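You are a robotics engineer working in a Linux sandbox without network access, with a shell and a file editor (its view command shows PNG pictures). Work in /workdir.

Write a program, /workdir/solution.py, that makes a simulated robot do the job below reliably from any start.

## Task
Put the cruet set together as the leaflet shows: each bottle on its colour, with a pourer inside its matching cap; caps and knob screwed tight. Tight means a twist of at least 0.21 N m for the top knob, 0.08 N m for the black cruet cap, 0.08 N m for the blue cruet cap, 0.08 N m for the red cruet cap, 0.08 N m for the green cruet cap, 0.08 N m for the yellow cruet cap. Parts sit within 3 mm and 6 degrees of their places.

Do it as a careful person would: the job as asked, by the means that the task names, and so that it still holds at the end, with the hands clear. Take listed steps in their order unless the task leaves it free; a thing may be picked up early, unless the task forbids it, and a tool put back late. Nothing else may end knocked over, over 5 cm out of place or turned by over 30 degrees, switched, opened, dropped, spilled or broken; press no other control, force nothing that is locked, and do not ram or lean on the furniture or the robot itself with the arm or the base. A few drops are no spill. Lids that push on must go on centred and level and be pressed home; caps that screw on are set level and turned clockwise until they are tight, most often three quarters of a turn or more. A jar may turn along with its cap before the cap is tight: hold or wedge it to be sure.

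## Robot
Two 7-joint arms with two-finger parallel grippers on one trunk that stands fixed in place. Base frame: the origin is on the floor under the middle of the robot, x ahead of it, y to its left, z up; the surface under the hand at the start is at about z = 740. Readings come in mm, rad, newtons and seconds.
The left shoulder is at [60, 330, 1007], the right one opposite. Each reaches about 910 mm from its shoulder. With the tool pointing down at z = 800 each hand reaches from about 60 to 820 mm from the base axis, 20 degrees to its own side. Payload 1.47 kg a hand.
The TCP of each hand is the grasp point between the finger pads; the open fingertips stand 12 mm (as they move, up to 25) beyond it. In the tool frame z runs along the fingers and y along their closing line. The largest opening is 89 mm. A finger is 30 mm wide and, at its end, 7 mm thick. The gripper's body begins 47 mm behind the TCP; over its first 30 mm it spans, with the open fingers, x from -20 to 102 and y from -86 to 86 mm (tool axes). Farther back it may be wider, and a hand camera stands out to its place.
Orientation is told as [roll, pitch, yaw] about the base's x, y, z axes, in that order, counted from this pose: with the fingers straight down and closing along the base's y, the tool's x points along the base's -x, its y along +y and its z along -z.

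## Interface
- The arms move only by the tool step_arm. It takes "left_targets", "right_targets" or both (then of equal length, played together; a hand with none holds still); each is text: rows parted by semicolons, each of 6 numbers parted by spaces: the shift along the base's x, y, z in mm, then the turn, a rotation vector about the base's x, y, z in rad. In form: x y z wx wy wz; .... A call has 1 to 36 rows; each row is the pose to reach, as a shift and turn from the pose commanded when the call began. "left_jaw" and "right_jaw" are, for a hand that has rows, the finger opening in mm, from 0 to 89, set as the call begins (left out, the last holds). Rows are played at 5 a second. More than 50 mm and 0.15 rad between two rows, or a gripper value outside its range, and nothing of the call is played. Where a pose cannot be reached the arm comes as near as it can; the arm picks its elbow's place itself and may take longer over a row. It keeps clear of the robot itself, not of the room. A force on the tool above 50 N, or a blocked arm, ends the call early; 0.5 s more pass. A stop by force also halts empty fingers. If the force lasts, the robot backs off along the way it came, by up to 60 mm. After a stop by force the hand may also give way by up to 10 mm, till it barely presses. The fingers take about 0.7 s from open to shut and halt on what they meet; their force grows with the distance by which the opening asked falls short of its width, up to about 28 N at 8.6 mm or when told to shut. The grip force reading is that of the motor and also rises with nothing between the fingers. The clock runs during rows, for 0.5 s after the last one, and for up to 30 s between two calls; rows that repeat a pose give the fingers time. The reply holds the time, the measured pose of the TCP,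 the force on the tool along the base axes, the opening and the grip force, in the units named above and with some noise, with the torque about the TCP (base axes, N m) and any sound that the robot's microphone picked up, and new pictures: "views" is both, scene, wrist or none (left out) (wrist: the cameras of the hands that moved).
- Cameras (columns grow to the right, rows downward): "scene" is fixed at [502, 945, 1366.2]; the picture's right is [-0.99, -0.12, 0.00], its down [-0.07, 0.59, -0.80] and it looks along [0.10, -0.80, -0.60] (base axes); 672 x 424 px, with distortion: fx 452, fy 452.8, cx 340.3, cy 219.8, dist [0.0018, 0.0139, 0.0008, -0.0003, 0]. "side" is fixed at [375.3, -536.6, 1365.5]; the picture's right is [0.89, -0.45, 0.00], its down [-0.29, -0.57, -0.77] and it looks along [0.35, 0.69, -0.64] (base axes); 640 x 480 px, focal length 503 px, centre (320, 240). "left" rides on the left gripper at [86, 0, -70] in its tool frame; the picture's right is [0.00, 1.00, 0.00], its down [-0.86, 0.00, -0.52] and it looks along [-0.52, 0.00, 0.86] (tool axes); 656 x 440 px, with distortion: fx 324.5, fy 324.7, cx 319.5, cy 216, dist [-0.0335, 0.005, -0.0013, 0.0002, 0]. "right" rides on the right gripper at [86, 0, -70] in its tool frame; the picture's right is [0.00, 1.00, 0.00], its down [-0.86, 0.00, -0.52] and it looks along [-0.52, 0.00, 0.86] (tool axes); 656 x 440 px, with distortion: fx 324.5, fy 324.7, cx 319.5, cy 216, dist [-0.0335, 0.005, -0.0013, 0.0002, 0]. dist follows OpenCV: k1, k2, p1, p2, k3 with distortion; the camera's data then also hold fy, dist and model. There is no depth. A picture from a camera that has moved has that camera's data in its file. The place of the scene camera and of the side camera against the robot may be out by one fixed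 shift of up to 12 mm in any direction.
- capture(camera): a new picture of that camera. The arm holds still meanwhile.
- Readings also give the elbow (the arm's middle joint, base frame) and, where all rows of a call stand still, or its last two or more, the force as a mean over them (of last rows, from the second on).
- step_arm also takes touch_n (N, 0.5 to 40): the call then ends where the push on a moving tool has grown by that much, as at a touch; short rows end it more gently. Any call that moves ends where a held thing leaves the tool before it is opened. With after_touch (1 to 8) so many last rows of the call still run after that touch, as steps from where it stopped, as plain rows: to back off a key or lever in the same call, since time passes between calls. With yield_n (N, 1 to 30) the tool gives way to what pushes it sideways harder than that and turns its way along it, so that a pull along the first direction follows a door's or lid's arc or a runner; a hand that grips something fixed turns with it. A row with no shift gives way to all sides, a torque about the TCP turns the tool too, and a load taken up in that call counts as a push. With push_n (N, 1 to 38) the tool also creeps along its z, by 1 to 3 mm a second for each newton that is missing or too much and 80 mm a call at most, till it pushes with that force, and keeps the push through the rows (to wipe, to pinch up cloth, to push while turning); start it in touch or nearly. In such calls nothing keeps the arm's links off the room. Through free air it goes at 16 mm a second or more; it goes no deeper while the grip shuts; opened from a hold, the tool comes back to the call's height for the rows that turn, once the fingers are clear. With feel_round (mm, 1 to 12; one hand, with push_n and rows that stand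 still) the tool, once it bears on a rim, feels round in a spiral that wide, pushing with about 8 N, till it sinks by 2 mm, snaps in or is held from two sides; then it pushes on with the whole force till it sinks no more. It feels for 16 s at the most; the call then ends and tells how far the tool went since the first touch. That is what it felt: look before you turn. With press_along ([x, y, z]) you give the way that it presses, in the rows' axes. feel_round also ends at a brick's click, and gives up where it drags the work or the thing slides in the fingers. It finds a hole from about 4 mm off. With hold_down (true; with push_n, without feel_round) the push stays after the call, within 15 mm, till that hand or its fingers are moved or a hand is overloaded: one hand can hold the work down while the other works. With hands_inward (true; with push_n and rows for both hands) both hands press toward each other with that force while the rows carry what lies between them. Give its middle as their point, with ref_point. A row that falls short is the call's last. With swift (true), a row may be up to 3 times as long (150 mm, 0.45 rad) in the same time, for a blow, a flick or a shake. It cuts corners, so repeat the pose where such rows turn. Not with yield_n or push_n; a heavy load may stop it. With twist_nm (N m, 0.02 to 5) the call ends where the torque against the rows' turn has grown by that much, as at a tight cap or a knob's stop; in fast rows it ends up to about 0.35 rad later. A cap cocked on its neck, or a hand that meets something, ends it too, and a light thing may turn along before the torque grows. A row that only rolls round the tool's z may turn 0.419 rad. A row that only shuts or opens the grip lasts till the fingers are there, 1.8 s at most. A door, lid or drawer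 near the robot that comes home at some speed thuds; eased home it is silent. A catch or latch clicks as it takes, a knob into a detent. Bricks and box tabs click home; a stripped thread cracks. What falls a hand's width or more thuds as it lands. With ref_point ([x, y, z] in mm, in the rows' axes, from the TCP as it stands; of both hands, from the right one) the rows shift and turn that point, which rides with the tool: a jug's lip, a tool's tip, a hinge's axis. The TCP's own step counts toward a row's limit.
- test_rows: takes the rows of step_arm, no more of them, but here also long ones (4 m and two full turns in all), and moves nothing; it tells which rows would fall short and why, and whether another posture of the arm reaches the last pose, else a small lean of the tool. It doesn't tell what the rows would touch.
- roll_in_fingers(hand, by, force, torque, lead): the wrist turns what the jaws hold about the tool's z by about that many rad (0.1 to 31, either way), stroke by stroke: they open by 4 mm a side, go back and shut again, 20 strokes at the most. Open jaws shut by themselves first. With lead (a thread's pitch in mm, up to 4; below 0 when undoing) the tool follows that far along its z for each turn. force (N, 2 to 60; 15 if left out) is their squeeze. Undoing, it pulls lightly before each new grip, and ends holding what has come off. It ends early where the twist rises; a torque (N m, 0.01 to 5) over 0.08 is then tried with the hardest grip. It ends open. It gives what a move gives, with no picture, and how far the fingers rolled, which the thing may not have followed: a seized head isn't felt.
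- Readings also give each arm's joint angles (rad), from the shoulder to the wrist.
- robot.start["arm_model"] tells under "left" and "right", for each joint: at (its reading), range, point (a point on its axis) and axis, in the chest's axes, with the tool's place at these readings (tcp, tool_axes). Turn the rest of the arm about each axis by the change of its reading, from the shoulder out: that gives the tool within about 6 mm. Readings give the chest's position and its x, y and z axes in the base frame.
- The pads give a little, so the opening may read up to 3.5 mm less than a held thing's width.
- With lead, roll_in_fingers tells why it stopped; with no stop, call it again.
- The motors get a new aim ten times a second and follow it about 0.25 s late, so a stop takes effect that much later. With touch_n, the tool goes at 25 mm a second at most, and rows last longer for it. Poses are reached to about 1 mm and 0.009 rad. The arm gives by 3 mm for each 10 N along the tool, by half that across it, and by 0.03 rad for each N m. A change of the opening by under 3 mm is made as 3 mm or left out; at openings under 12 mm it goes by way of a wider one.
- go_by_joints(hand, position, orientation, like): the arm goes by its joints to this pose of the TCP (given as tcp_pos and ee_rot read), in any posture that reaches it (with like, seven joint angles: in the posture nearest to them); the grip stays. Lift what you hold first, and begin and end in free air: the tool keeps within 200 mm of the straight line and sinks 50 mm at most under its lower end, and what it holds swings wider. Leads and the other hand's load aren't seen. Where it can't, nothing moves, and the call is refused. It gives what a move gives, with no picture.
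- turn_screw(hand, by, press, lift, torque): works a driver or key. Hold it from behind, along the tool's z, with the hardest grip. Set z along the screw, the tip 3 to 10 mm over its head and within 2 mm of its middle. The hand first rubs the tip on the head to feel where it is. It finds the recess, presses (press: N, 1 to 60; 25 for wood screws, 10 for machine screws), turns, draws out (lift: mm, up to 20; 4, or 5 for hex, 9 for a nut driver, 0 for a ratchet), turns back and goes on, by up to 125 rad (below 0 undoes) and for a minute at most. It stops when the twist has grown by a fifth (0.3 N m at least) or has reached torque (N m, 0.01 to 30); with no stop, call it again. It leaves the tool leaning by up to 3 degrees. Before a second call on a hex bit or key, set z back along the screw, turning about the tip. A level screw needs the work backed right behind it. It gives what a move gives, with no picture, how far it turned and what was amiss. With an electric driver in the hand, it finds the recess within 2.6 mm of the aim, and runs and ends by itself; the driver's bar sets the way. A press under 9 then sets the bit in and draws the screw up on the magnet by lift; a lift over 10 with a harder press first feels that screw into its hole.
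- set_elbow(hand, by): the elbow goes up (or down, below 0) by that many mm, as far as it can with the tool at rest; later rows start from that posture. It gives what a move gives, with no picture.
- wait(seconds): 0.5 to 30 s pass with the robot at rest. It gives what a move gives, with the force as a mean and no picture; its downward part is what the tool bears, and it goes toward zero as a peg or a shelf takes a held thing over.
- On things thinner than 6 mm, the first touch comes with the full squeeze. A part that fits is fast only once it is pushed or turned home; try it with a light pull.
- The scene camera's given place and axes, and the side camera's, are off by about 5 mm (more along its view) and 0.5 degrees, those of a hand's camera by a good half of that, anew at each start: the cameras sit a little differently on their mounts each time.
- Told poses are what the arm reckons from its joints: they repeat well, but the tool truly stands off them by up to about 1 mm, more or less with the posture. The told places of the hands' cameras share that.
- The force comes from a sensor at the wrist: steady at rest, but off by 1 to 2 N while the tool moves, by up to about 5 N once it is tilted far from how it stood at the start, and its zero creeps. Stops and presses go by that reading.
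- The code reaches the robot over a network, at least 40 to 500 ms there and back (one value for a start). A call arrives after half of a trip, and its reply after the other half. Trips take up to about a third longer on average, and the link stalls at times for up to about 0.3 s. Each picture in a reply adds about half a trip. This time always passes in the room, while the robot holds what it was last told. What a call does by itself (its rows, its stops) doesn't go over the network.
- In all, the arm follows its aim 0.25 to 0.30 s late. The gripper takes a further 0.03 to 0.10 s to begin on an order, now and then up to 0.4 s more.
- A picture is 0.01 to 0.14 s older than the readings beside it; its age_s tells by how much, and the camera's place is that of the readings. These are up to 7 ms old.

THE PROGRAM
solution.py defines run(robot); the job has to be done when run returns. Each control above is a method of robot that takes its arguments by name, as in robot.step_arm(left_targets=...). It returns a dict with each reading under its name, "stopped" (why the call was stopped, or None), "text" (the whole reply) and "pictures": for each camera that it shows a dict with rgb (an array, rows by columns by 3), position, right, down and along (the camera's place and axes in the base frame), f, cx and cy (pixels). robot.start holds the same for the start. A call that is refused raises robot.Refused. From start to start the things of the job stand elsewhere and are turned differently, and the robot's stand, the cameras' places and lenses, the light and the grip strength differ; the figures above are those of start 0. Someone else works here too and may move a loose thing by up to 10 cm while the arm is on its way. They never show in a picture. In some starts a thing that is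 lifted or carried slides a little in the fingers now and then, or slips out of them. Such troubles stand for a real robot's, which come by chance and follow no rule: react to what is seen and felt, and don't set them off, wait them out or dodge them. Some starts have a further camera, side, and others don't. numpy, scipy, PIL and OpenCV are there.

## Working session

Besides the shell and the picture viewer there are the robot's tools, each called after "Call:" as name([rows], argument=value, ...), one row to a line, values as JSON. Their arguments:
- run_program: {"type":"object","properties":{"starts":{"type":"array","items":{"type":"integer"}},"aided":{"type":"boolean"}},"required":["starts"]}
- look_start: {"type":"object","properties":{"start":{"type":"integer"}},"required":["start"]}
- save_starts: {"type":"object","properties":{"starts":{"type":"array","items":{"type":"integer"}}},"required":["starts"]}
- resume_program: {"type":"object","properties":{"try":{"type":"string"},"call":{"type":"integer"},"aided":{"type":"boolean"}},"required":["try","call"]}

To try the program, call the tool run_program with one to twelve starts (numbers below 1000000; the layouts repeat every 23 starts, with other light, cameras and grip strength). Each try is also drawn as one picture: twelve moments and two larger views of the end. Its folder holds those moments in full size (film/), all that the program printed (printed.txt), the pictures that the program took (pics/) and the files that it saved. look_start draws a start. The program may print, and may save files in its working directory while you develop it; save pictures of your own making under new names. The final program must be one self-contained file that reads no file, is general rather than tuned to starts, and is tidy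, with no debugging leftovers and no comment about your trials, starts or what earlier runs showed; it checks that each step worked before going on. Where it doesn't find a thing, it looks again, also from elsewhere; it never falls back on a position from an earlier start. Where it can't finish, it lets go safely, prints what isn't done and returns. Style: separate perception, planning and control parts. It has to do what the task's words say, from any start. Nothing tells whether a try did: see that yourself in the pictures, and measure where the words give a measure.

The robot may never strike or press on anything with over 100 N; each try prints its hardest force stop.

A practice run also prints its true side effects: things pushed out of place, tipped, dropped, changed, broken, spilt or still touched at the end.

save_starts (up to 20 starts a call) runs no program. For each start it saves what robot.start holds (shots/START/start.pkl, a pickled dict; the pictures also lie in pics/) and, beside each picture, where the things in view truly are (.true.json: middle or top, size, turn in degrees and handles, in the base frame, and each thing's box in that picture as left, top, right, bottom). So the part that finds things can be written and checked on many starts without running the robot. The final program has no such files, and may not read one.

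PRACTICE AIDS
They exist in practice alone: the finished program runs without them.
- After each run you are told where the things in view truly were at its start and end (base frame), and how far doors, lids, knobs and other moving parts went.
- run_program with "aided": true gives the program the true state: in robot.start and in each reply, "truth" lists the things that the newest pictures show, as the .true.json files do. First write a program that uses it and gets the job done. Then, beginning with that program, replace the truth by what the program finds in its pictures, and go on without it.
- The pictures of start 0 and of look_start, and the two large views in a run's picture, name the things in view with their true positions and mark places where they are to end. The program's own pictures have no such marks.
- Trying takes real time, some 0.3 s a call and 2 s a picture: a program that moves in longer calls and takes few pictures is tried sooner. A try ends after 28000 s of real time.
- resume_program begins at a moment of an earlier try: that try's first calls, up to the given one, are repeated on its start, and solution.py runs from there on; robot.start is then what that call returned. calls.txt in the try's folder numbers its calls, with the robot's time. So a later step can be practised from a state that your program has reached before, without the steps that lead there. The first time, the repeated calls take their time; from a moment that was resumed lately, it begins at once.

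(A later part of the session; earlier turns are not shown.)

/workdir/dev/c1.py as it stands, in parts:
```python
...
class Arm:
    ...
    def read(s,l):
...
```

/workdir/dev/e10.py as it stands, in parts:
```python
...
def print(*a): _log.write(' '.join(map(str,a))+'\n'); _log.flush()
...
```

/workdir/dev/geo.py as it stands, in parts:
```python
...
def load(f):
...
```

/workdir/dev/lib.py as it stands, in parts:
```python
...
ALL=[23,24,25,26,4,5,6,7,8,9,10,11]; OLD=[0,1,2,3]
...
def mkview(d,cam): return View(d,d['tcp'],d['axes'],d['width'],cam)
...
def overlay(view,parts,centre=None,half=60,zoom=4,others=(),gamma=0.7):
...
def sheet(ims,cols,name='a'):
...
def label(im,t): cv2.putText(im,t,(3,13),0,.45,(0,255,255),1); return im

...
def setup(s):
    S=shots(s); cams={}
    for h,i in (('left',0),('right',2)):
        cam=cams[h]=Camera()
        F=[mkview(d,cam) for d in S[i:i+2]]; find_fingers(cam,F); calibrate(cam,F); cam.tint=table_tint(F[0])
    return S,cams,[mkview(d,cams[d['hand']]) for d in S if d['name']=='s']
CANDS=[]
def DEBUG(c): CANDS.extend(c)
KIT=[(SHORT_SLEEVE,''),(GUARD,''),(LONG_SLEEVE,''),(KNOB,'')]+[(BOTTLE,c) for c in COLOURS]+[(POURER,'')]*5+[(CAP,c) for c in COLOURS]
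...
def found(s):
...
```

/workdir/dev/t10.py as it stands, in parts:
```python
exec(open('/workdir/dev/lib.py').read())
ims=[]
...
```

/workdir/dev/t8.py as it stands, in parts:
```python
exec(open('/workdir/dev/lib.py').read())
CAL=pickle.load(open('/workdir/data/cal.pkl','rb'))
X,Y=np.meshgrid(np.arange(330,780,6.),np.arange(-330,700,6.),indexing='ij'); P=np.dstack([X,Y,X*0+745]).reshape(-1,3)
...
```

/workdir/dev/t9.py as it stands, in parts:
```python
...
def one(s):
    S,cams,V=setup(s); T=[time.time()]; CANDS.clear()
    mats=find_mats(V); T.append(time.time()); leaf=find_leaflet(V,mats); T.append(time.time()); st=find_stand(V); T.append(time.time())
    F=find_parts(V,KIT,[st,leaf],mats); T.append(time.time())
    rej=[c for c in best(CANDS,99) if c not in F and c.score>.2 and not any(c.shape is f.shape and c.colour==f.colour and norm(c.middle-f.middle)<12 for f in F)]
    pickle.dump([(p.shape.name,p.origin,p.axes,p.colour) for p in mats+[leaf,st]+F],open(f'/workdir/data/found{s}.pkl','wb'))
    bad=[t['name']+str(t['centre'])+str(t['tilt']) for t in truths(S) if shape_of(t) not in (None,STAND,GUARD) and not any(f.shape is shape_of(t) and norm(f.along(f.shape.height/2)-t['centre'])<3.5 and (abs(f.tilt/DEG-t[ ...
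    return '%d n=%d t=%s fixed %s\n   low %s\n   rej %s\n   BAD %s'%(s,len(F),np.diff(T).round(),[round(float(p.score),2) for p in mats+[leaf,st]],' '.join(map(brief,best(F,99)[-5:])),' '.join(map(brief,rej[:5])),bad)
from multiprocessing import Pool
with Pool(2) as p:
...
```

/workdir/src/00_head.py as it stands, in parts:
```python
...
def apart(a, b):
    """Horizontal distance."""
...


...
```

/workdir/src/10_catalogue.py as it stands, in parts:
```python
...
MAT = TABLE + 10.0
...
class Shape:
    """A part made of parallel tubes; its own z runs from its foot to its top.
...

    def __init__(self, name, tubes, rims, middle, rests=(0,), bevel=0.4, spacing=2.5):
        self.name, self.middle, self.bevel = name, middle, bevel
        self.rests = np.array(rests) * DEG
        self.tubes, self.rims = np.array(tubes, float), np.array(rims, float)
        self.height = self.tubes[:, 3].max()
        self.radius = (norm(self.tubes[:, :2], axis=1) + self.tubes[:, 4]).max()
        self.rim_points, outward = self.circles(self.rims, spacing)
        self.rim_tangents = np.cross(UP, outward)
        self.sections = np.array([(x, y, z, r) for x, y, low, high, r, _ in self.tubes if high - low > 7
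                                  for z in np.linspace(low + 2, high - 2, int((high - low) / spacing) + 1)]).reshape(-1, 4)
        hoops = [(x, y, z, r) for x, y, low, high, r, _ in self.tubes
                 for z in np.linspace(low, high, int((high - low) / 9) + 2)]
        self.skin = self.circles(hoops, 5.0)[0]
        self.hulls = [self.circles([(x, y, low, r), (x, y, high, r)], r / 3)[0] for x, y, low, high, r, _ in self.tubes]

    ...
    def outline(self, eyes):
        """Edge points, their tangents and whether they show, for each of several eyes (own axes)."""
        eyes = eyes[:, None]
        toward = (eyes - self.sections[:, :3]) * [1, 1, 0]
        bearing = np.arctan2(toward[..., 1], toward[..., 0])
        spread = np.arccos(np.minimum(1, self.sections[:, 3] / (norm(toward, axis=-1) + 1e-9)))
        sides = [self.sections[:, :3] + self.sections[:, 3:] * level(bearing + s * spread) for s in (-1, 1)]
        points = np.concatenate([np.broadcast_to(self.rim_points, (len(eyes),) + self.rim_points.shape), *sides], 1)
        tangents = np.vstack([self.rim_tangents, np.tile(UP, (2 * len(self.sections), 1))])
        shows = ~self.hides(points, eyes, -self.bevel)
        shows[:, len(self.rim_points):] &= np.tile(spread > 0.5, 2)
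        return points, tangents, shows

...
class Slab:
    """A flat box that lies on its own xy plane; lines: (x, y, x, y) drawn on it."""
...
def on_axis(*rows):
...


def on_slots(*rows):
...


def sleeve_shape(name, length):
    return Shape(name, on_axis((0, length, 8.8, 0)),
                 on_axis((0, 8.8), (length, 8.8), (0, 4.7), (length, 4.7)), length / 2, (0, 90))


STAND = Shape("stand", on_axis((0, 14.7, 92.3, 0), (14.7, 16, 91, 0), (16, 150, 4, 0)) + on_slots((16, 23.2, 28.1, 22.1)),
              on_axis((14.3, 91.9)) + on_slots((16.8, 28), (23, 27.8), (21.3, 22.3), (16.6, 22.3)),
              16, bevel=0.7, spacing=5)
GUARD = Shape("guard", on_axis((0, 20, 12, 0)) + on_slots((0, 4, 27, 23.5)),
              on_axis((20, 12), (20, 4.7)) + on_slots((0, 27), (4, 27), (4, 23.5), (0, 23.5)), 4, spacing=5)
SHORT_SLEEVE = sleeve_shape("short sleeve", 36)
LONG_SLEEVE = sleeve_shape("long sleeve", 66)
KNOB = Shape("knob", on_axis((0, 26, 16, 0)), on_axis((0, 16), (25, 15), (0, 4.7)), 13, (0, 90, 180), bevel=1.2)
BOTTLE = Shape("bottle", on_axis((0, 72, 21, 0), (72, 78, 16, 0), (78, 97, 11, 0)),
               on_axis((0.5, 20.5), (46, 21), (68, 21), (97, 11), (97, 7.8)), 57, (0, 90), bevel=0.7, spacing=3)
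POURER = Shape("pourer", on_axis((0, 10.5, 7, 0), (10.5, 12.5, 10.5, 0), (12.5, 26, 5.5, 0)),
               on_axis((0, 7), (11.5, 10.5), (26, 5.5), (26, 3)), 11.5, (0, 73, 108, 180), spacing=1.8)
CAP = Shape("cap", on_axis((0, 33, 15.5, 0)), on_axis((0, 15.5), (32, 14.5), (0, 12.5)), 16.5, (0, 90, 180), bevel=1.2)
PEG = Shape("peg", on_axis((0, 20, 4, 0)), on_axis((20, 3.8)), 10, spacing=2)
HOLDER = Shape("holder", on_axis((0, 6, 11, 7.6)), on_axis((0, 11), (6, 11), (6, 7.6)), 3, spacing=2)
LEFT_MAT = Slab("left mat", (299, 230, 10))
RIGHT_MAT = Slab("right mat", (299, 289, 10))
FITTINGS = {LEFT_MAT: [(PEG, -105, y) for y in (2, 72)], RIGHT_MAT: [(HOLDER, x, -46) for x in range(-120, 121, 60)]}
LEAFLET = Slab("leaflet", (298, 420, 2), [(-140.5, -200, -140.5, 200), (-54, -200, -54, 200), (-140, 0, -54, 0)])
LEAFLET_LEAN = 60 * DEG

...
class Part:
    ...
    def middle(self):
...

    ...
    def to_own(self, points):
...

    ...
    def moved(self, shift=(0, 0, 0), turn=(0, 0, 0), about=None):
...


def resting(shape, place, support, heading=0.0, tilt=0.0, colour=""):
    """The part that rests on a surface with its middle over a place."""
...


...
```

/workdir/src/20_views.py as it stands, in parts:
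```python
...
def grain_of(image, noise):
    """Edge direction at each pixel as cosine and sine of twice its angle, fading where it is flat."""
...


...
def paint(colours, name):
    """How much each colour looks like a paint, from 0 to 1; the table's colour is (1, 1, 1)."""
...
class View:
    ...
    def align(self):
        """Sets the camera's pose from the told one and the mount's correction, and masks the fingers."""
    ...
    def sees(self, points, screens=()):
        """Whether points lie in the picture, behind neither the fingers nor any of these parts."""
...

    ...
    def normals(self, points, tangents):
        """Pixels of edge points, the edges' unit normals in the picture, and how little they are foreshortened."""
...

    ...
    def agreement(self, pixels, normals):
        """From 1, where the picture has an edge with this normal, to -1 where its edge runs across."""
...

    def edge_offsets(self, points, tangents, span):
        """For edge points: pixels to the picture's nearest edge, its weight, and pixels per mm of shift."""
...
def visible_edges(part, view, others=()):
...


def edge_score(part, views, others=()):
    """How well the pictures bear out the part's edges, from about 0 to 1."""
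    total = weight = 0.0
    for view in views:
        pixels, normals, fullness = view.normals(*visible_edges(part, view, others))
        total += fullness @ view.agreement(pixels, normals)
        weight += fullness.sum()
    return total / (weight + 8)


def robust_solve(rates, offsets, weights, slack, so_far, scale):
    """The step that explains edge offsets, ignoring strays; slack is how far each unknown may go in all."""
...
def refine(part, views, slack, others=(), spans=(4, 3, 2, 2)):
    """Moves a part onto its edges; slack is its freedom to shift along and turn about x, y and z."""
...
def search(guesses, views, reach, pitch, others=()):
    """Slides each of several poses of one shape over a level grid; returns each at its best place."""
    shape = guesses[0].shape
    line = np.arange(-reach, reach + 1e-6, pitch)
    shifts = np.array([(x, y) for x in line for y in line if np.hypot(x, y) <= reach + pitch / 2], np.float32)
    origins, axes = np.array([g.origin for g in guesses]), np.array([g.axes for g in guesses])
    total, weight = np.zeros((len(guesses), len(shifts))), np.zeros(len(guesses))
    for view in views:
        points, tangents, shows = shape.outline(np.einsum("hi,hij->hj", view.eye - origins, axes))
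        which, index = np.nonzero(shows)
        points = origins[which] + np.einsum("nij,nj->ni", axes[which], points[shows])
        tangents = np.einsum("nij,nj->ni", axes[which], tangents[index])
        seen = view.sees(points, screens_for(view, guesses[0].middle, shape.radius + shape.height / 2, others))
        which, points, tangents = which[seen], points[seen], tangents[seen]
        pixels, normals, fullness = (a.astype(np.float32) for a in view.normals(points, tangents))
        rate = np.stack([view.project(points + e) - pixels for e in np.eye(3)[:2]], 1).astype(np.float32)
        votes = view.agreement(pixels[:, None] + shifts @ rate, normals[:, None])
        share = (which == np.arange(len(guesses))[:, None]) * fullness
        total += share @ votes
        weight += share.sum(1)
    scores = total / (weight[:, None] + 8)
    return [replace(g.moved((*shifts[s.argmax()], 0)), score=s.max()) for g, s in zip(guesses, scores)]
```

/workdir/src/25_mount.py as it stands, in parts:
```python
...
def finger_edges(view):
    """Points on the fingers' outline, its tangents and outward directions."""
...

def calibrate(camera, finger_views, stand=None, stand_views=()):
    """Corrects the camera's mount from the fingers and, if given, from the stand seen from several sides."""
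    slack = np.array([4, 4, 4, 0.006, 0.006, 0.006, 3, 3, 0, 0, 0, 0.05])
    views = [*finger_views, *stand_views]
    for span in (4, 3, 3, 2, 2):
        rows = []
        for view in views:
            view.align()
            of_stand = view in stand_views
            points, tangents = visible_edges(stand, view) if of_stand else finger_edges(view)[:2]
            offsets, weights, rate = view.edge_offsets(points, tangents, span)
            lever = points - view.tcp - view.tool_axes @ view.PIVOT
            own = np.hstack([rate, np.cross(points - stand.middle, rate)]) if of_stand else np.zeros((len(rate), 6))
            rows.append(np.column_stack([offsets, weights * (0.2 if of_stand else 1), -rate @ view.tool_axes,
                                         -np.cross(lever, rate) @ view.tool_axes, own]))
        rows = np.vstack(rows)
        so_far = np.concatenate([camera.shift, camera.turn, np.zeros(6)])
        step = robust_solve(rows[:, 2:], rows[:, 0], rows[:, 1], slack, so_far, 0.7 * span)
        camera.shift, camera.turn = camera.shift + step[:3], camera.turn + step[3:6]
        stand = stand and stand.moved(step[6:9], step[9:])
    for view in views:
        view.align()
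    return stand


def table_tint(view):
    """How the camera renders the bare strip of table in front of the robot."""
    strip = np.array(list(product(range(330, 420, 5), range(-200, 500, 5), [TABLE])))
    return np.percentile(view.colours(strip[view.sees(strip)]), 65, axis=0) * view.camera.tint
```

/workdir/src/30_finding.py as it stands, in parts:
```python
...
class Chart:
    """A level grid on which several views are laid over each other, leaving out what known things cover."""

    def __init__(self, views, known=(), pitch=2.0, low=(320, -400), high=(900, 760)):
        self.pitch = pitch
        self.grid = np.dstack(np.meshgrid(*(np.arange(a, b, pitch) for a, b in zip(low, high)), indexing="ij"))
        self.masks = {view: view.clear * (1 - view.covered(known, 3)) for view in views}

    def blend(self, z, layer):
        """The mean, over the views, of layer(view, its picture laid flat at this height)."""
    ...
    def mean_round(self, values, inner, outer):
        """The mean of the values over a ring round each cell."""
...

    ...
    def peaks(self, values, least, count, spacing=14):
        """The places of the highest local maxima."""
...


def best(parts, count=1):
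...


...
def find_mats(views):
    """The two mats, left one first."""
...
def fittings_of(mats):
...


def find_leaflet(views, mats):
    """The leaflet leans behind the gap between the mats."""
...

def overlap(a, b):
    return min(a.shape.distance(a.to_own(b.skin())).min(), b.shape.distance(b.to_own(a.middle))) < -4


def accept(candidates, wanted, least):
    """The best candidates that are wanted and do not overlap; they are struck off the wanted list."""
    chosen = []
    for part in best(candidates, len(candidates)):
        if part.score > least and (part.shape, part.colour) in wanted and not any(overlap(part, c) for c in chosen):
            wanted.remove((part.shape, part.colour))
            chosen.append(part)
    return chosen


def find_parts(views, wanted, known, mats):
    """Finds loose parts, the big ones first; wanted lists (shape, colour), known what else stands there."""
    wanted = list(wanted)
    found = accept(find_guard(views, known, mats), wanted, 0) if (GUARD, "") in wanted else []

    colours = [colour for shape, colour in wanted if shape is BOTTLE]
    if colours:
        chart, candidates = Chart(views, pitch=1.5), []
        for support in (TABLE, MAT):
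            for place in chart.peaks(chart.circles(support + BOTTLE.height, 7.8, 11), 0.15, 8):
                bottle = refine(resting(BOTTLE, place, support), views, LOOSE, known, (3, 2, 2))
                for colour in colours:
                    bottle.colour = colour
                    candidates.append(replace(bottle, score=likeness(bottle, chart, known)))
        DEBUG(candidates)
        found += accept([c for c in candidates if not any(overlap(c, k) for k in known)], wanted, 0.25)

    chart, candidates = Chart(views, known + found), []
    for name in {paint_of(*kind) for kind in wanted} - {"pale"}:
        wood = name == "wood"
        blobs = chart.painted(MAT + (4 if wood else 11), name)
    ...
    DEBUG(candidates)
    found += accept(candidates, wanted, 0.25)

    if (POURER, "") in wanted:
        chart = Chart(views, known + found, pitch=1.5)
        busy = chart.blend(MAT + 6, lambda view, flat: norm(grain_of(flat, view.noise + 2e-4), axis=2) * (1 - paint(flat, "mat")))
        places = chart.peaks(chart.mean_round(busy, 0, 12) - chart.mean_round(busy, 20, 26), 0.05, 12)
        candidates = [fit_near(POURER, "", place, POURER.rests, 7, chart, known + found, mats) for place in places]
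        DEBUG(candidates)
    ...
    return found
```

View /workdir/tmp/a.png

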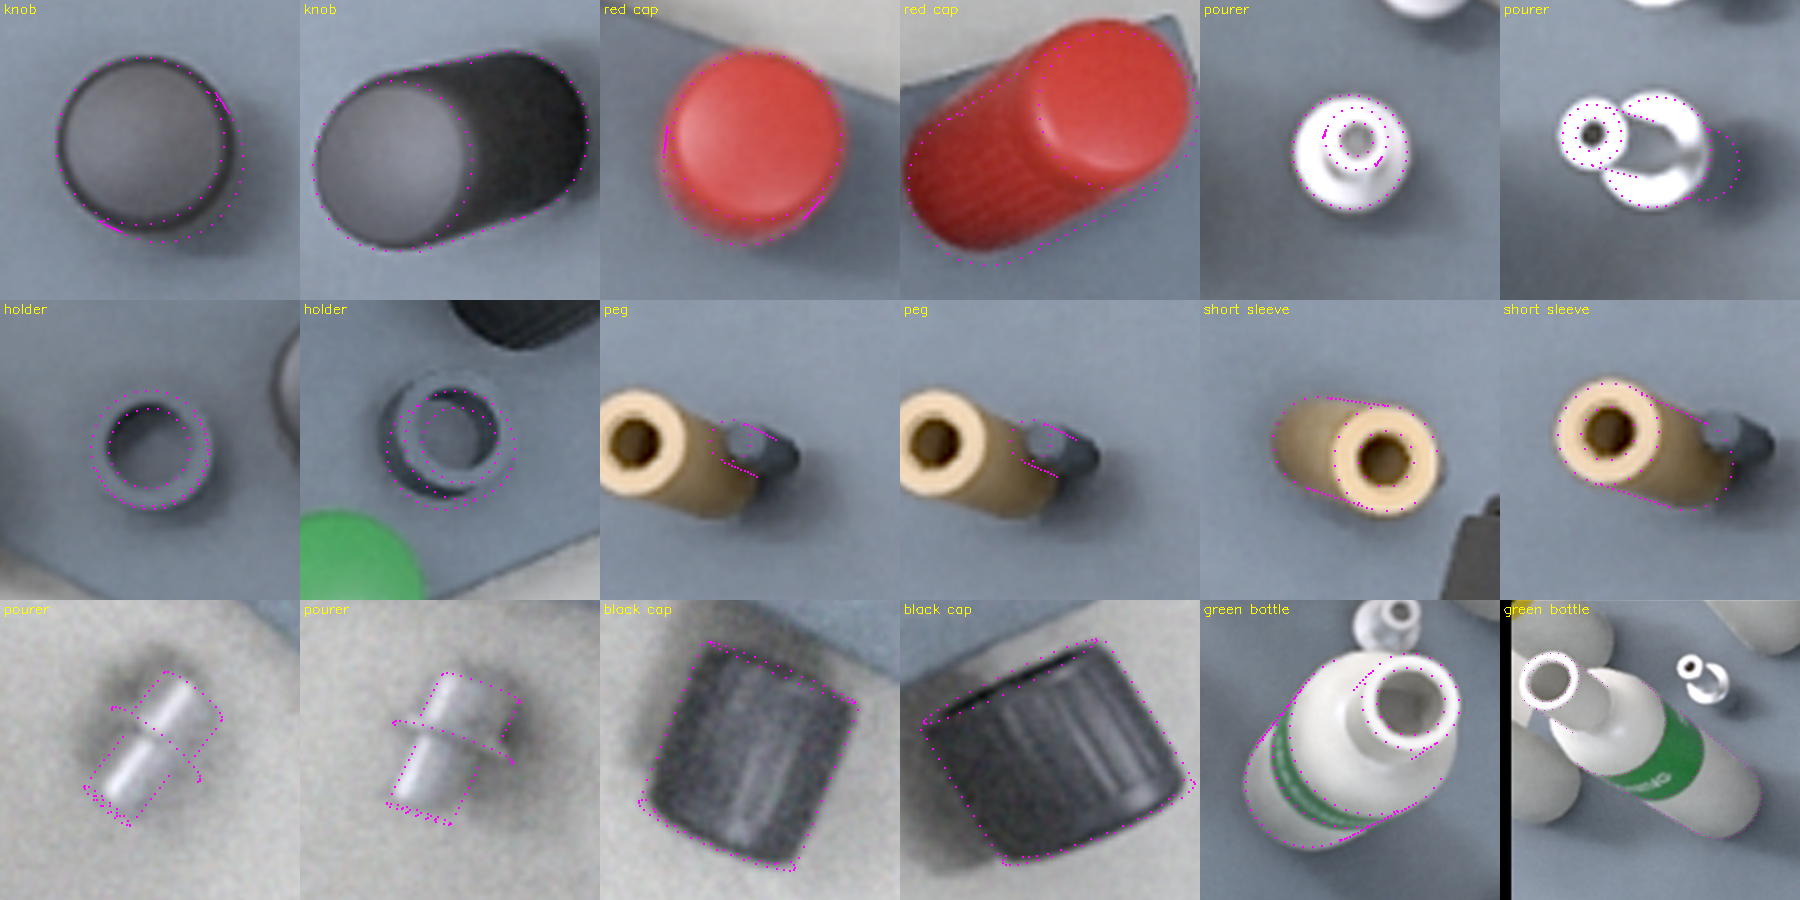

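```bash
cd /workdir && python - <<'E'
p='src/25_mount.py'; s=open(p).read()
a=s.index('def calibrate'); b=s.index('def table_tint')
s=s[:a]+'''def calibrate(finger_views, views=(), things=(), others=()):
    """Corrects the cameras' mounts till the fingers fit and all views agree on the things; returns these."""
    cameras, things = list(dict.fromkeys(view.camera for view in finger_views)), list(things)
    slack = np.array([(4, 4, 4, 0.006, 0.006, 0.006)] * len(cameras) + [(3, 3, 0, 0, 0, 0.05)] * len(things))
    sightings = [(view, None) for view in finger_views] + list(product(views, range(len(things))))
    for span in (5, 4, 3, 2, 2):
        rows = []
        for view, i in sightings:
            view.align()
            points, tangents = finger_edges(view)[:2] if i is None else visible_edges(things[i], view, others)
            offsets, weights, rate = view.edge_offsets(points, tangents, span)
            lever = points - view.tcp - view.tool_axes @ view.PIVOT
            rates = np.zeros((len(points), *slack.shape))
            rates[:, cameras.index(view.camera)] = -np.hstack([rate @ view.tool_axes, np.cross(lever, rate) @ view.tool_axes])
            if i is not None:
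                rates[:, len(cameras) + i] = np.hstack([rate, np.cross(points - things[i].middle, rate)])
            rows.append(np.column_stack([offsets, weights * (1 if i is None else 0.2), rates.reshape(-1, slack.size)]))
        rows = np.vstack(rows)
        so_far = np.array([(*camera.shift, *camera.turn) for camera in cameras] + [np.zeros(6)] * len(things))
        steps = robust_solve(rows[:, 2:], rows[:, 0], rows[:, 1], slack.ravel(), so_far.ravel(), 0.7 * span).reshape(-1, 2, 3)
        for camera, (shift, turn) in zip(cameras, steps):
            camera.shift, camera.turn = camera.shift + shift, camera.turn + turn
        things = [thing.moved(*step) for thing, step in zip(things, steps[len(cameras):])]
    for view in [*finger_views, *views]:
        view.align()
    return things


'''+s[b:]
open(p,'w').write(s)
p='dev/lib.py'; s=open(p).read()
s=s.replace("calibrate(cam,F);","calibrate(F); FV+=F;").replace("cams={}\n","cams={}; FV=[]\n")
s=s.replace("    return S,cams,[mkview(d,cams[d['hand']]) for d in S if d['name']=='s']","""    V=[mkview(d,cams[d['hand']]) for d in S if d['name']=='s']
    mats=find_mats(V); leaf=find_leaflet(V,mats); cams['fixed']=calibrate(FV,V,mats+[leaf])
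    return S,cams,V""")
open(p,'w').write(s)
p='src/10_catalogue.py'; s=open(p).read()
a=s.index('KNOB = '); b=s.index('BOTTLE = ')
s=s[:a]+'''KNOB = Shape("knob", on_axis((0, 8, 14.6, 0), (8, 16, 15.4, 0), (16, 23.5, 16, 0), (23.5, 26, 14, 0)),
             on_axis((0, 14.3), (23, 16), (26, 13.8), (0, 4.7)), 13, (0, 86, 180), bevel=0.6)
'''+s[b:]
s=s.replace('(26, 5.5), (26, 3))','(26, 5.5), (26, 2.4))').replace('on_axis((0, 6, 11, 7.6)), on_axis((0, 11), (6, 11), (6, 7.6)), 3','on_axis((0, 8, 11, 7.6)), on_axis((0, 11), (8, 11), (8, 7.6)), 4').replace('on_axis((0, 20, 4, 0)), on_axis((20, 3.8))','on_axis((0, 20, 3.6, 0)), on_axis((0, 3.6), (20, 3.6))')
s=s.replace('CAP = Shape("cap", on_axis((0, 33, 15.5, 0)), on_axis((0, 15.5), (32, 14.5), (0, 12.5)), 16.5, (0, 90, 180), bevel=1.2)','CAP = Shape("cap", on_axis((0, 31, 15.4, 0), (31, 33, 14.2, 0)),\n            on_axis((0, 15.3), (32.5, 14.2), (0, 12.5)), 16.5, (0, 90, 180), bevel=0.7)')
open(p,'w').write(s)
E
cat > dev/t11.py <<'E'
exec(open('/workdir/dev/lib.py').read())
CAL=pickle.load(open('/workdir/data/cal.pkl','rb')); acc={}
for s in ALL:
    S,cams,V=setup(s); F=found(s); F[:3]=cams['fixed']; F[-7:]=fittings_of(F[:2]); print(s,(cams['left'].turn-CAL[s][1])/DEG,cams['right'].turn/DEG,end='; ')
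    for i,p in enumerate(F):
        if isinstance(p.shape,Slab) or p.shape is STAND: continue
        O=[f for f in F[3:] if f is not p]; sh=p.shape; tilt=sh.rests[np.argmin(abs(sh.rests-p.tilt))]
        if tilt>0 : continue
        q=resting(sh,p.middle,740 if p.origin[2]<745 else 750,p.heading if sh is GUARD else 0); p=refine(q,V,(4,4,0,0,0,.1*(sh is GUARD)),O)
        if sh in (PEG,HOLDER): acc.setdefault((sh.name,'pos%d'%(i-len(F))),[]).append(np.r_[p.origin-q.origin,p.score][None])
        for v in V:
            P,T=visible_edges(p,v,O); o,w,g=v.edge_offsets(P,T,3); own=p.to_own(P); px,n,fu=v.normals(P,T); ag=v.agreement(px,n); side=abs(T[:,2])>.9
            for x,y,z,r in sh.rims:
                rad=(own-[x,y,0])*[1,1,0]; m=(abs(own[:,2]-z)<1e-6)&(abs(norm(rad,axis=1)-r)<1e-6)&~side
                acc.setdefault((sh.name,'rim z%g r%g'%(z,r)),[]).append(np.c_[o,w,g[:,2],((rad/r@p.axes.T)*g).sum(1),ag][m])
            for x,y,a,b,r,_ in sh.tubes:
                rad=(own-[x,y,0])*[1,1,0]; m=(abs(norm(rad,axis=1)-r)<1e-6)&side
                acc.setdefault((sh.name,'side r%g'%r),[]).append(np.c_[o,w,0*o,((rad/r@p.axes.T)*g).sum(1),ag][m])
print()
for k,r in sorted(acc.items()):
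    r=np.vstack(r)
    if 'pos' in k[1]: print(k,np.median(r,0),r.std(0)[:2])
    elif len(r)>20: print(k,len(r),robust_solve(r[:,2:4],r[:,0],r[:,1],np.array([5,5.]),0,1.5),'agree %.2f'%r[:,4].mean())
E
time python dev/t11.py
```

```text
23 [-0.13  0.1  -0.03] [-0.06  0.3   0.11]; 24 [ 0.05 -0.11  0.05] [0.24 0.25 0.18]; 25 [0.15 0.02 0.05] [-0.04  0.02 -0.04]; 26 [-0.09 -0.06 -0.06] [-0.35  0.01  0.02]; 4 [-0.01  0.02 -0.03] [-0.03  0.19 -0.15]; 5 [-0.11  0.11 -0.01] [0.03 0.45 0.23]; 6 [ 0.05  0.35 -0.03] [ 0.1   0.24 -0.31]; 7 [-0.22  0.02  0.01] [ 0.29  0.24 -0.18]; 8 [-0.18  0.21  0.02] [ 0.16  0.72 -0.17]; 9 [ 0.01  0.06 -0.06] [-0.37 -0.14 -0.31]; 10 [-0.05  0.27 -0.07] [-0.22 -0.21 -0.08]; 11 [0.12 0.4  0.07] [ 0.21 -0.15 -0.22]; 
('bottle', 'rim z0.5 r20.5') 7648 [2.22 0.41] agree 0.73
('bottle', 'rim z46 r21') 6941 [-1.24  0.11] agree 0.82
('bottle', 'rim z68 r21') 6981 [0.17 0.2 ] agree 0.88
('bottle', 'rim z97 r11') 4828 [ 0.16 -0.14] agree 0.82
('bottle', 'rim z97 r7.8') 3322 [-0.25 -0.03] agree 0.96
('bottle', 'side r11') 3127 [ 0.   -0.31] agree 0.49
('bottle', 'side r21') 14870 [ 0.   -0.02] agree 0.75
('cap', 'rim z0 r15.3') 5381 [1.19 0.08] agree 0.86
('cap', 'rim z32.5 r14.2') 7935 [-0.23  0.34] agree 0.85
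('cap', 'side r15.4') 6219 [0.   0.17] agree 0.90
('guard', 'rim z0 r23.5') 4297 [2.48 0.21] agree 0.84
('guard', 'rim z0 r27') 4848 [-0.2 -0.8] agree 0.71
('guard', 'rim z20 r12') 734 [-0.14 -0.3 ] agree 0.68
('guard', 'rim z20 r4.7') 490 [-0.19 -0.44] agree 0.95
('guard', 'rim z4 r23.5') 7213 [ 0.37 -0.04] agree 0.93
('guard', 'rim z4 r27') 8194 [ 0.72 -0.42] agree 0.87
('guard', 'side r12') 515 [ 0.   -0.34] agree 0.38
('holder', 'pos-1') [-0.13  0.77 -0.    0.58] [0.41 0.48]
('holder', 'pos-2') [-0.16  0.63 -0.    0.57] [0.45 0.33]
('holder', 'pos-3') [ 0.04  0.59 -0.    0.56] [0.43 0.34]
('holder', 'pos-4') [-0.    0.69  0.    0.56] [0.48 0.42]
('holder', 'pos-5') [ 0.46  0.67 -0.    0.56] [0.27 0.41]
('holder', 'rim z0 r11') 5763 [-0.08 -0.02] agree 0.58
('holder', 'rim z8 r11') 10045 [-1.08  0.5 ] agree 0.48
('holder', 'rim z8 r7.6') 6835 [-0.5   0.48] agree 0.77
('holder', 'side r11') 2976 [0.  0.1] agree 0.37
('knob', 'rim z0 r14.3') 888 [0.05 1.28] agree 0.84
('knob', 'rim z23 r16') 1706 [0.09 0.08] agree 0.77
('knob', 'rim z26 r13.8') 1431 [0.24 0.44] agree 0.81
('knob', 'side r14.6') 196 [0.   0.99] agree 0.95
('knob', 'side r15.4') 370 [0.   0.28] agree 0.93
('knob', 'side r16') 356 [ 0.  -0.1] agree 0.93
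('long sleeve', 'rim z0 r8.8') 488 [0.35 0.12] agree 0.81
('long sleeve', 'rim z66 r4.7') 363 [-0.71 -0.33] agree 0.96
('long sleeve', 'rim z66 r8.8') 717 [-0.04  0.03] agree 0.84
('long sleeve', 'side r8.8') 1934 [0.   0.09] agree 0.88
('peg', 'pos-6') [ 0.68 -2.26  0.    0.49] [0.46 0.39]
('peg', 'pos-7') [ 0.64 -2.34  0.    0.48] [0.42 0.4 ]
('peg', 'rim z0 r3.6') 510 [0.67 0.25] agree 0.83
('peg', 'rim z20 r3.6') 721 [0.03 0.15] agree 0.34
('peg', 'side r3.6') 1529 [0.   0.38] agree 0.43
('pourer', 'rim z0 r7') 2119 [-0.92 -0.94] agree 0.24
('pourer', 'rim z11.5 r10.5') 7670 [ 1.14 -0.16] agree 0.85
('pourer', 'rim z26 r2.4') 2435 [-0.02  0.32] agree 0.81
('pourer', 'rim z26 r5.5') 4630 [0.19 0.24] agree 0.64
('pourer', 'side r5.5') 3903 [0.   0.15] agree 0.31
('pourer', 'side r7') 128 [ 0.   -0.82] agree -0.30
('short sleeve', 'rim z0 r8.8') 363 [0.37 0.01] agree 0.83
('short sleeve', 'rim z36 r4.7') 265 [-0.39 -0.33] agree 0.97
('short sleeve', 'rim z36 r8.8') 520 [0.26 0.01] agree 0.88
('short sleeve', 'side r8.8') 774 [ 0. -0.] agree 0.80
real	0m35.667s
user	0m47.315s
sys	0m1.890s
```

```bash
cd /workdir && python - <<'E'
p='src/10_catalogue.py'; s=open(p).read()
a=s.index('def sleeve_shape'); b=s.index('LEAFLET = ')
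s=s[:a]+'''def sleeve_shape(name, length):
    return Shape(name, on_axis((0, length, 8.85, 0)),
                 on_axis((0, 8.85), (length, 8.85), (0, 4.4), (length, 4.4)), length / 2, (0, 90))


STAND = Shape("stand", on_axis((0, 14.7, 92.3, 0), (14.7, 16, 91, 0), (16, 150, 4, 0)) + on_slots((16, 23.2, 28.1, 22.1)),
              on_axis((14.3, 91.9)) + on_slots((16.8, 28), (23, 27.8), (21.3, 22.3), (16.6, 22.3)), 16, spacing=5)
GUARD = Shape("guard", on_axis((0, 20, 11.9, 0)) + on_slots((0, 4.6, 26.6, 23.4)),
              on_axis((20, 11.7), (20, 4.3)) + on_slots((0, 26.4), (4.5, 26.5), (4.4, 23.5), (1.5, 23.6)), 4, spacing=5)
SHORT_SLEEVE = sleeve_shape("short sleeve", 36)
LONG_SLEEVE = sleeve_shape("long sleeve", 66)
KNOB = Shape("knob", on_axis((0, 23.4, 15.9, 0), (23.4, 26, 14.3, 0)),
             on_axis((0.3, 15.7), (23, 16), (26, 14.2), (0, 4.4)), 13, (0, 90, 180))
BOTTLE = Shape("bottle", on_axis((0, 2.3, 19.5, 0), (2.3, 72, 21, 0), (72, 78, 17, 0), (78, 97, 10.9, 0)),
               on_axis((2.7, 20.9), (44.8, 21.1), (68.2, 21.2), (97, 10.9), (96.8, 7.8)), 57, (0, 90), spacing=3)
POURER = Shape("pourer", on_axis((0, 10.6, 6.9, 0), (10.6, 13, 10.5, 0), (13, 26, 5.6, 0)),
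               on_axis((0, 6.7), (12.4, 10.4), (26, 5.7), (26, 2.7)), 11.8, (0, 73, 108, 180), spacing=1.8)
CAP = Shape("cap", on_axis((0, 31, 15.5, 0), (31, 33, 14.4, 0)),
            on_axis((0.6, 15.4), (32.4, 14.5), (0, 12.5)), 16.5, (0, 90, 180))
PEG = Shape("peg", on_axis((0, 20, 3.9, 0)), on_axis((0, 3.9), (20, 3.8)), 10)
HOLDER = Shape("holder", on_axis((0, 7.5, 11.3, 8)), on_axis((0, 11), (7.2, 11.3), (7.5, 8)), 4)
LEFT_MAT = Slab("left mat", (299, 230, 10))
RIGHT_MAT = Slab("right mat", (299, 289, 10))
FITTINGS = {LEFT_MAT: [(PEG, -104.5, y) for y in (0, 70)], RIGHT_MAT: [(HOLDER, x, -45.3) for x in range(-120, 121, 60)]}
'''+s[b:]
s=s.replace("rests=(0,), bevel=0.4, spacing=2.5)","rests=(0,), spacing=2.5)").replace("self.name, self.middle, self.bevel = name, middle, bevel","self.name, self.middle = name, middle").replace("-self.bevel)","-0.7)")
open(p,'w').write(s)
p='src/20_views.py'; s=open(p).read()
s=s.replace("(weight + 8)","(weight + 15)").replace("(weight[:, None] + 8)","(weight[:, None] + 15)")
open(p,'w').write(s)
p='src/30_finding.py'; s=open(p).read()
s=s.replace("pitch=2.0, low=(320, -400), high=(900, 760)):","pitch=2.0, area=((320, 900), (-400, 760))):").replace("for a, b in zip(low, high))","for a, b in area)")
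s=s.replace('''        chart = Chart(views, known + found, pitch=1.5)
        busy = chart.blend(MAT + 6, lambda view, flat: norm(grain_of(flat, view.noise + 2e-4), axis=2) * (1 - paint(flat, "mat")))
        places = chart.peaks(chart.mean_round(busy, 0, 12) - chart.mean_round(busy, 20, 26), 0.05, 12)
''','''        chart = Chart(views, known + found, 1.5, area)
        specks = np.maximum(chart.blend(MAT + 3, speckle), chart.blend(MAT + 13, speckle))
        places = chart.peaks(chart.mean_round(specks, 0, 11) - chart.mean_round(specks, 22, 28), 0.01, 14)
        DEBUG([],places,specks)
''')
s=s.replace("Chart(views, pitch=1.5), []","Chart(views, (), 1.5, area), []").replace("Chart(views, known + found), []","Chart(views, known + found, 2.0, area), []").replace("def find_parts(views, wanted, known, mats):","def find_parts(views, wanted, known, mats, area):")
s=s.replace('''def overlap(a, b):''','''def speckle(view, flat):
    """How far each cell stands out from the usual tone round it without being of the mats' colour."""
    tone = np.clip(140 * flat.mean(2), 0, 255).astype(np.uint8)
    excess = (tone - cv2.medianBlur(tone, 25).astype(np.float32)) / 140
    return np.minimum(np.maximum(excess, -0.4 * excess), 0.25) * (1 - paint(flat, "mat"))


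def work_area(mats):
    """The part of the table that is searched for parts."""
    left, right = (mat.origin for mat in mats)
    return (max(300, right[0] - 340), right[0] + 290), (right[1] - 305, left[1] + 330)


def overlap(a, b):''')
s=s.replace("def accept(candidates, wanted, least):","def accept(candidates, wanted, known, least):").replace("for c in chosen):","for c in known + chosen):")
s=s.replace("wanted, 0) if","wanted, [], 0) if").replace("accept([c for c in candidates if not any(overlap(c, k) for k in known)], wanted, 0.25)","accept(candidates, wanted, known + found, 0.35)").replace("accept(candidates, wanted, 0.25)","accept(candidates, wanted, known + found, 0.3)",1).replace("accept(candidates, wanted, 0.25)","accept(candidates, wanted, known + found, 0.15)",1)
open(p,'w').write(s)
p='dev/t9.py'; s=open(p).read()
s=s.replace("mats=find_mats(V); T.append(time.time()); leaf=find_leaflet(V,mats); T.append(time.time());","*mats,leaf=cams['fixed'];").replace("[st,leaf],mats)","[st,leaf],mats,work_area(mats))").replace("c.score>.2 and","c.score>.12 and not any(overlap(c,f) and f.score>c.score+.12 for f in F) and")
s=s.replace("    return '%d","    cv2.imwrite(f'/workdir/tmp/sp{s}.png',(np.clip(EXTRA[-1][1][::-1,::-1]*5,0,1)*255).astype(np.uint8)); T+=[T[-1]+max(np.argmin(norm(EXTRA[-1][0]-f.middle[:2],axis=1)) for f in F if f.shape is POURER)]\n    return '%d")
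s=s.replace("best(F,99)[-5:]","best(F,99)[-3:]").replace(" fixed %s\\n  ","").replace("[round(float(p.score),2) for p in mats+[leaf,st]],","").replace("\\n   BAD"," BAD")
open(p,'w').write(s)
p='dev/lib.py'; s=open(p).read()
s=s.replace("def DEBUG(c): CANDS.extend(c)","EXTRA=[]\ndef DEBUG(c,*a): CANDS.extend(c); EXTRA.append(a)")
open(p,'w').write(s)
E
export OMP_NUM_THREADS=1 OPENBLAS_NUM_THREADS=1; time python dev/t9.py
```

```text
multiprocessing.pool.RemoteTraceback: 
"""
Traceback (most recent call last):
  File "/workdir/dev/t9.py", line 10, in one
    cv2.imwrite(f'/workdir/tmp/sp{s}.png',(np.clip(EXTRA[-1][1][::-1,::-1]*5,0,1)*255).astype(np.uint8)); T+=[T[-1]+max(np.argmin(norm(EXTRA[-1][0]-f.middle[:2],axis=1)) for f in F if f.shape is POURER)]
                                                   ~~~~~~~~~^^^
IndexError: tuple index out of range
"""

The above exception was the direct cause of the following exception:

Traceback (most recent call last):
  File "/workdir/dev/t9.py", line 14, in <module>
    for r in p.imap(one,[int(a) for a in sys.argv[1:]] or ALL): print(r)
             ~~~~~~^^^^^^^^^^^^^^^^^^^^^^^^^^^^^^^^^^^^^^^^^^^
IndexError: tuple index out of range

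real	0m14.939s
user	0m28.148s
sys	0m1.093s
```

```bash
cd /workdir && sed -i 's/EXTRA.append(a)/a and EXTRA.append(a)/' dev/lib.py && export OMP_NUM_THREADS=1 OPENBLAS_NUM_THREADS=1; time python dev/t9.py 2>&1 | tail -30
```

```text
23 n=19 t=[ 2. 11.  5.] low P(762,-102,762 t1 0.42) P(797,-63,750 t72 0.31) P(749,-162,762 t1 0.30)
   rej P(528,566,750 t74 0.20) P(603,300,751 t73 0.15) blackC(500,-5,765 t90 0.14) P(464,-194,750 t108 0.14) BAD []
24 n=19 t=[ 2. 12.  9.] low P(528,-85,762 t1 0.49) P(683,-117,762 t1 0.39) P(848,48,750 t73 0.24)
   rej long(547,626,773 t0 0.25) P(427,25,750 t106 0.22) P(764,-93,751 t74 0.20) P(558,616,751 t74 0.15) P(524,617,750 t106 0.15) BAD ['pourer[429.0, 36.0, 750.0]108']
25 n=19 t=[ 2. 11. 12.] low P(710,-66,763 t1 0.48) P(804,-3,751 t107 0.31) P(436,-30,750 t74 0.31)
   rej long(456,637,773 t1 0.39) P(525,615,751 t74 0.15) P(547,615,751 t73 0.15) BAD []
26 n=19 t=[ 2. 11.  4.] low P(623,-74,762 t1 0.50) P(674,-120,762 t1 0.49) P(609,-197,762 t1 0.48)
   rej long(564,602,749 t91 0.31) P(452,-163,760 t74 0.14) BAD []
4 n=19 t=[ 2. 12.  5.] low P(590,-107,762 t1 0.48) P(709,-147,761 t1 0.45) P(743,-209,761 t1 0.42)
   rej long(629,515,748 t91 0.32) long(629,515,748 t90 0.32) P(598,522,751 t72 0.20) P(459,-228,760 t109 0.14) P(454,-43,751 t108 0.14) BAD []
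5 n=19 t=[ 2. 12.  5.] low P(573,-75,762 t1 0.55) P(761,37,762 t1 0.53) P(487,32,763 t1 0.47)
   rej long(503,494,783 t1 0.32) blackC(699,64,765 t91 0.20) P(764,-64,750 t74 0.20) P(578,618,765 t178 0.20) P(558,621,750 t73 0.18) BAD []
6 n=19 t=[ 2. 11.  5.] low P(769,-141,762 t0 0.43) P(585,-236,762 t1 0.42) P(793,-189,762 t2 0.39)
   rej long(673,305,784 t0 0.34) P(500,-298,750 t74 0.23) P(859,-160,750 t108 0.23) blackC(696,-96,766 t90 0.20) P(662,469,759 t109 0.19) BAD []
7 n=19 t=[ 2. 12.  4.] low P(648,-85,762 t0 0.57) P(747,-81,762 t1 0.56) P(753,-18,762 t1 0.55)
   rej P(654,571,752 t109 0.25) P(645,566,751 t73 0.23) blackC(674,-11,764 t92 0.18) blackB(809,147,797 t1 0.18) P(884,465,750 t108 0.16) BAD []
8 n=19 t=[ 2. 12.  5.] low P(531,-245,760 t0 0.50) P(557,-288,760 t0 0.45) P(634,-297,761 t1 0.45)
   rej blackC(510,275,765 t2 0.66) P(777,-163,761 t107 0.42) blackC(727,-30,765 t89 0.13) knob(725,-26,766 t89 0.13) P(522,469,760 t110 0.12) BAD []
9 n=19 t=[ 2. 13.  4.] low P(553,-74,763 t0 0.51) P(635,-78,762 t1 0.50) P(627,-116,762 t1 0.47)
   rej long(632,472,784 t1 0.35) P(816,22,750 t112 0.16) P(676,569,754 t179 0.15) P(646,567,750 t72 0.14) P(798,77,750 t74 0.13) BAD []
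10 n=19 t=[ 2. 12.  5.] low P(724,28,762 t1 0.51) P(468,85,763 t0 0.48) P(778,54,750 t73 0.41)
   rej P(816,115,750 t109 0.39) P(619,670,750 t108 0.15) P(496,666,764 t179 0.15) P(667,654,750 t108 0.14) knob(731,-18,764 t179 0.13) BAD []
11 n=19 t=[ 2. 12.  7.] low P(666,-220,763 t1 0.45) P(705,-237,763 t1 0.43) P(812,-237,763 t2 0.40)
   rej P(826,261,760 t111 0.34) P(812,328,760 t112 0.20) blackC(748,-90,766 t88 0.14) knob(745,-90,766 t88 0.13) BAD []
real	1m30.756s
user	2m54.353s
sys	0m4.499s
```

```bash
cd /workdir && cat > dev/t10.py <<'E'
exec(open('/workdir/dev/lib.py').read())
ims=[]
for s,pt in ((24,(429,36,750)),(8,(777,-163,761)),(10,(816,115,750)),(11,(826,261,760)),(24,(848,48,750))):
    S,cams,V=setup(s); F=found(s); pt=np.array(pt,float); W=sorted([v for v in V if v.sees(pt[None])[0]],key=lambda v:apart(v.eye,pt))
    print(s,len(W),F[2].origin-np.mean([f.origin for f in F[:2]],0),cams['fixed'][2].score)
    for v in W[:3]: ims.append(label(overlay(v,F,pt,50,3),str(s)))
sheet(ims,6)
E
python dev/t10.py
```

```text
24 4 [261.22 -18.59 133.04] 0.7471822753813921
8 4 [254.26   5.4  133.04] 0.6949390929252423
10 4 [263.95  28.12 133.04] 0.7511036806647333
11 2 [246.53  73.46 133.04] 0.657493055228868
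24 4 [261.22 -18.59 133.04] 0.7471822753813921
```

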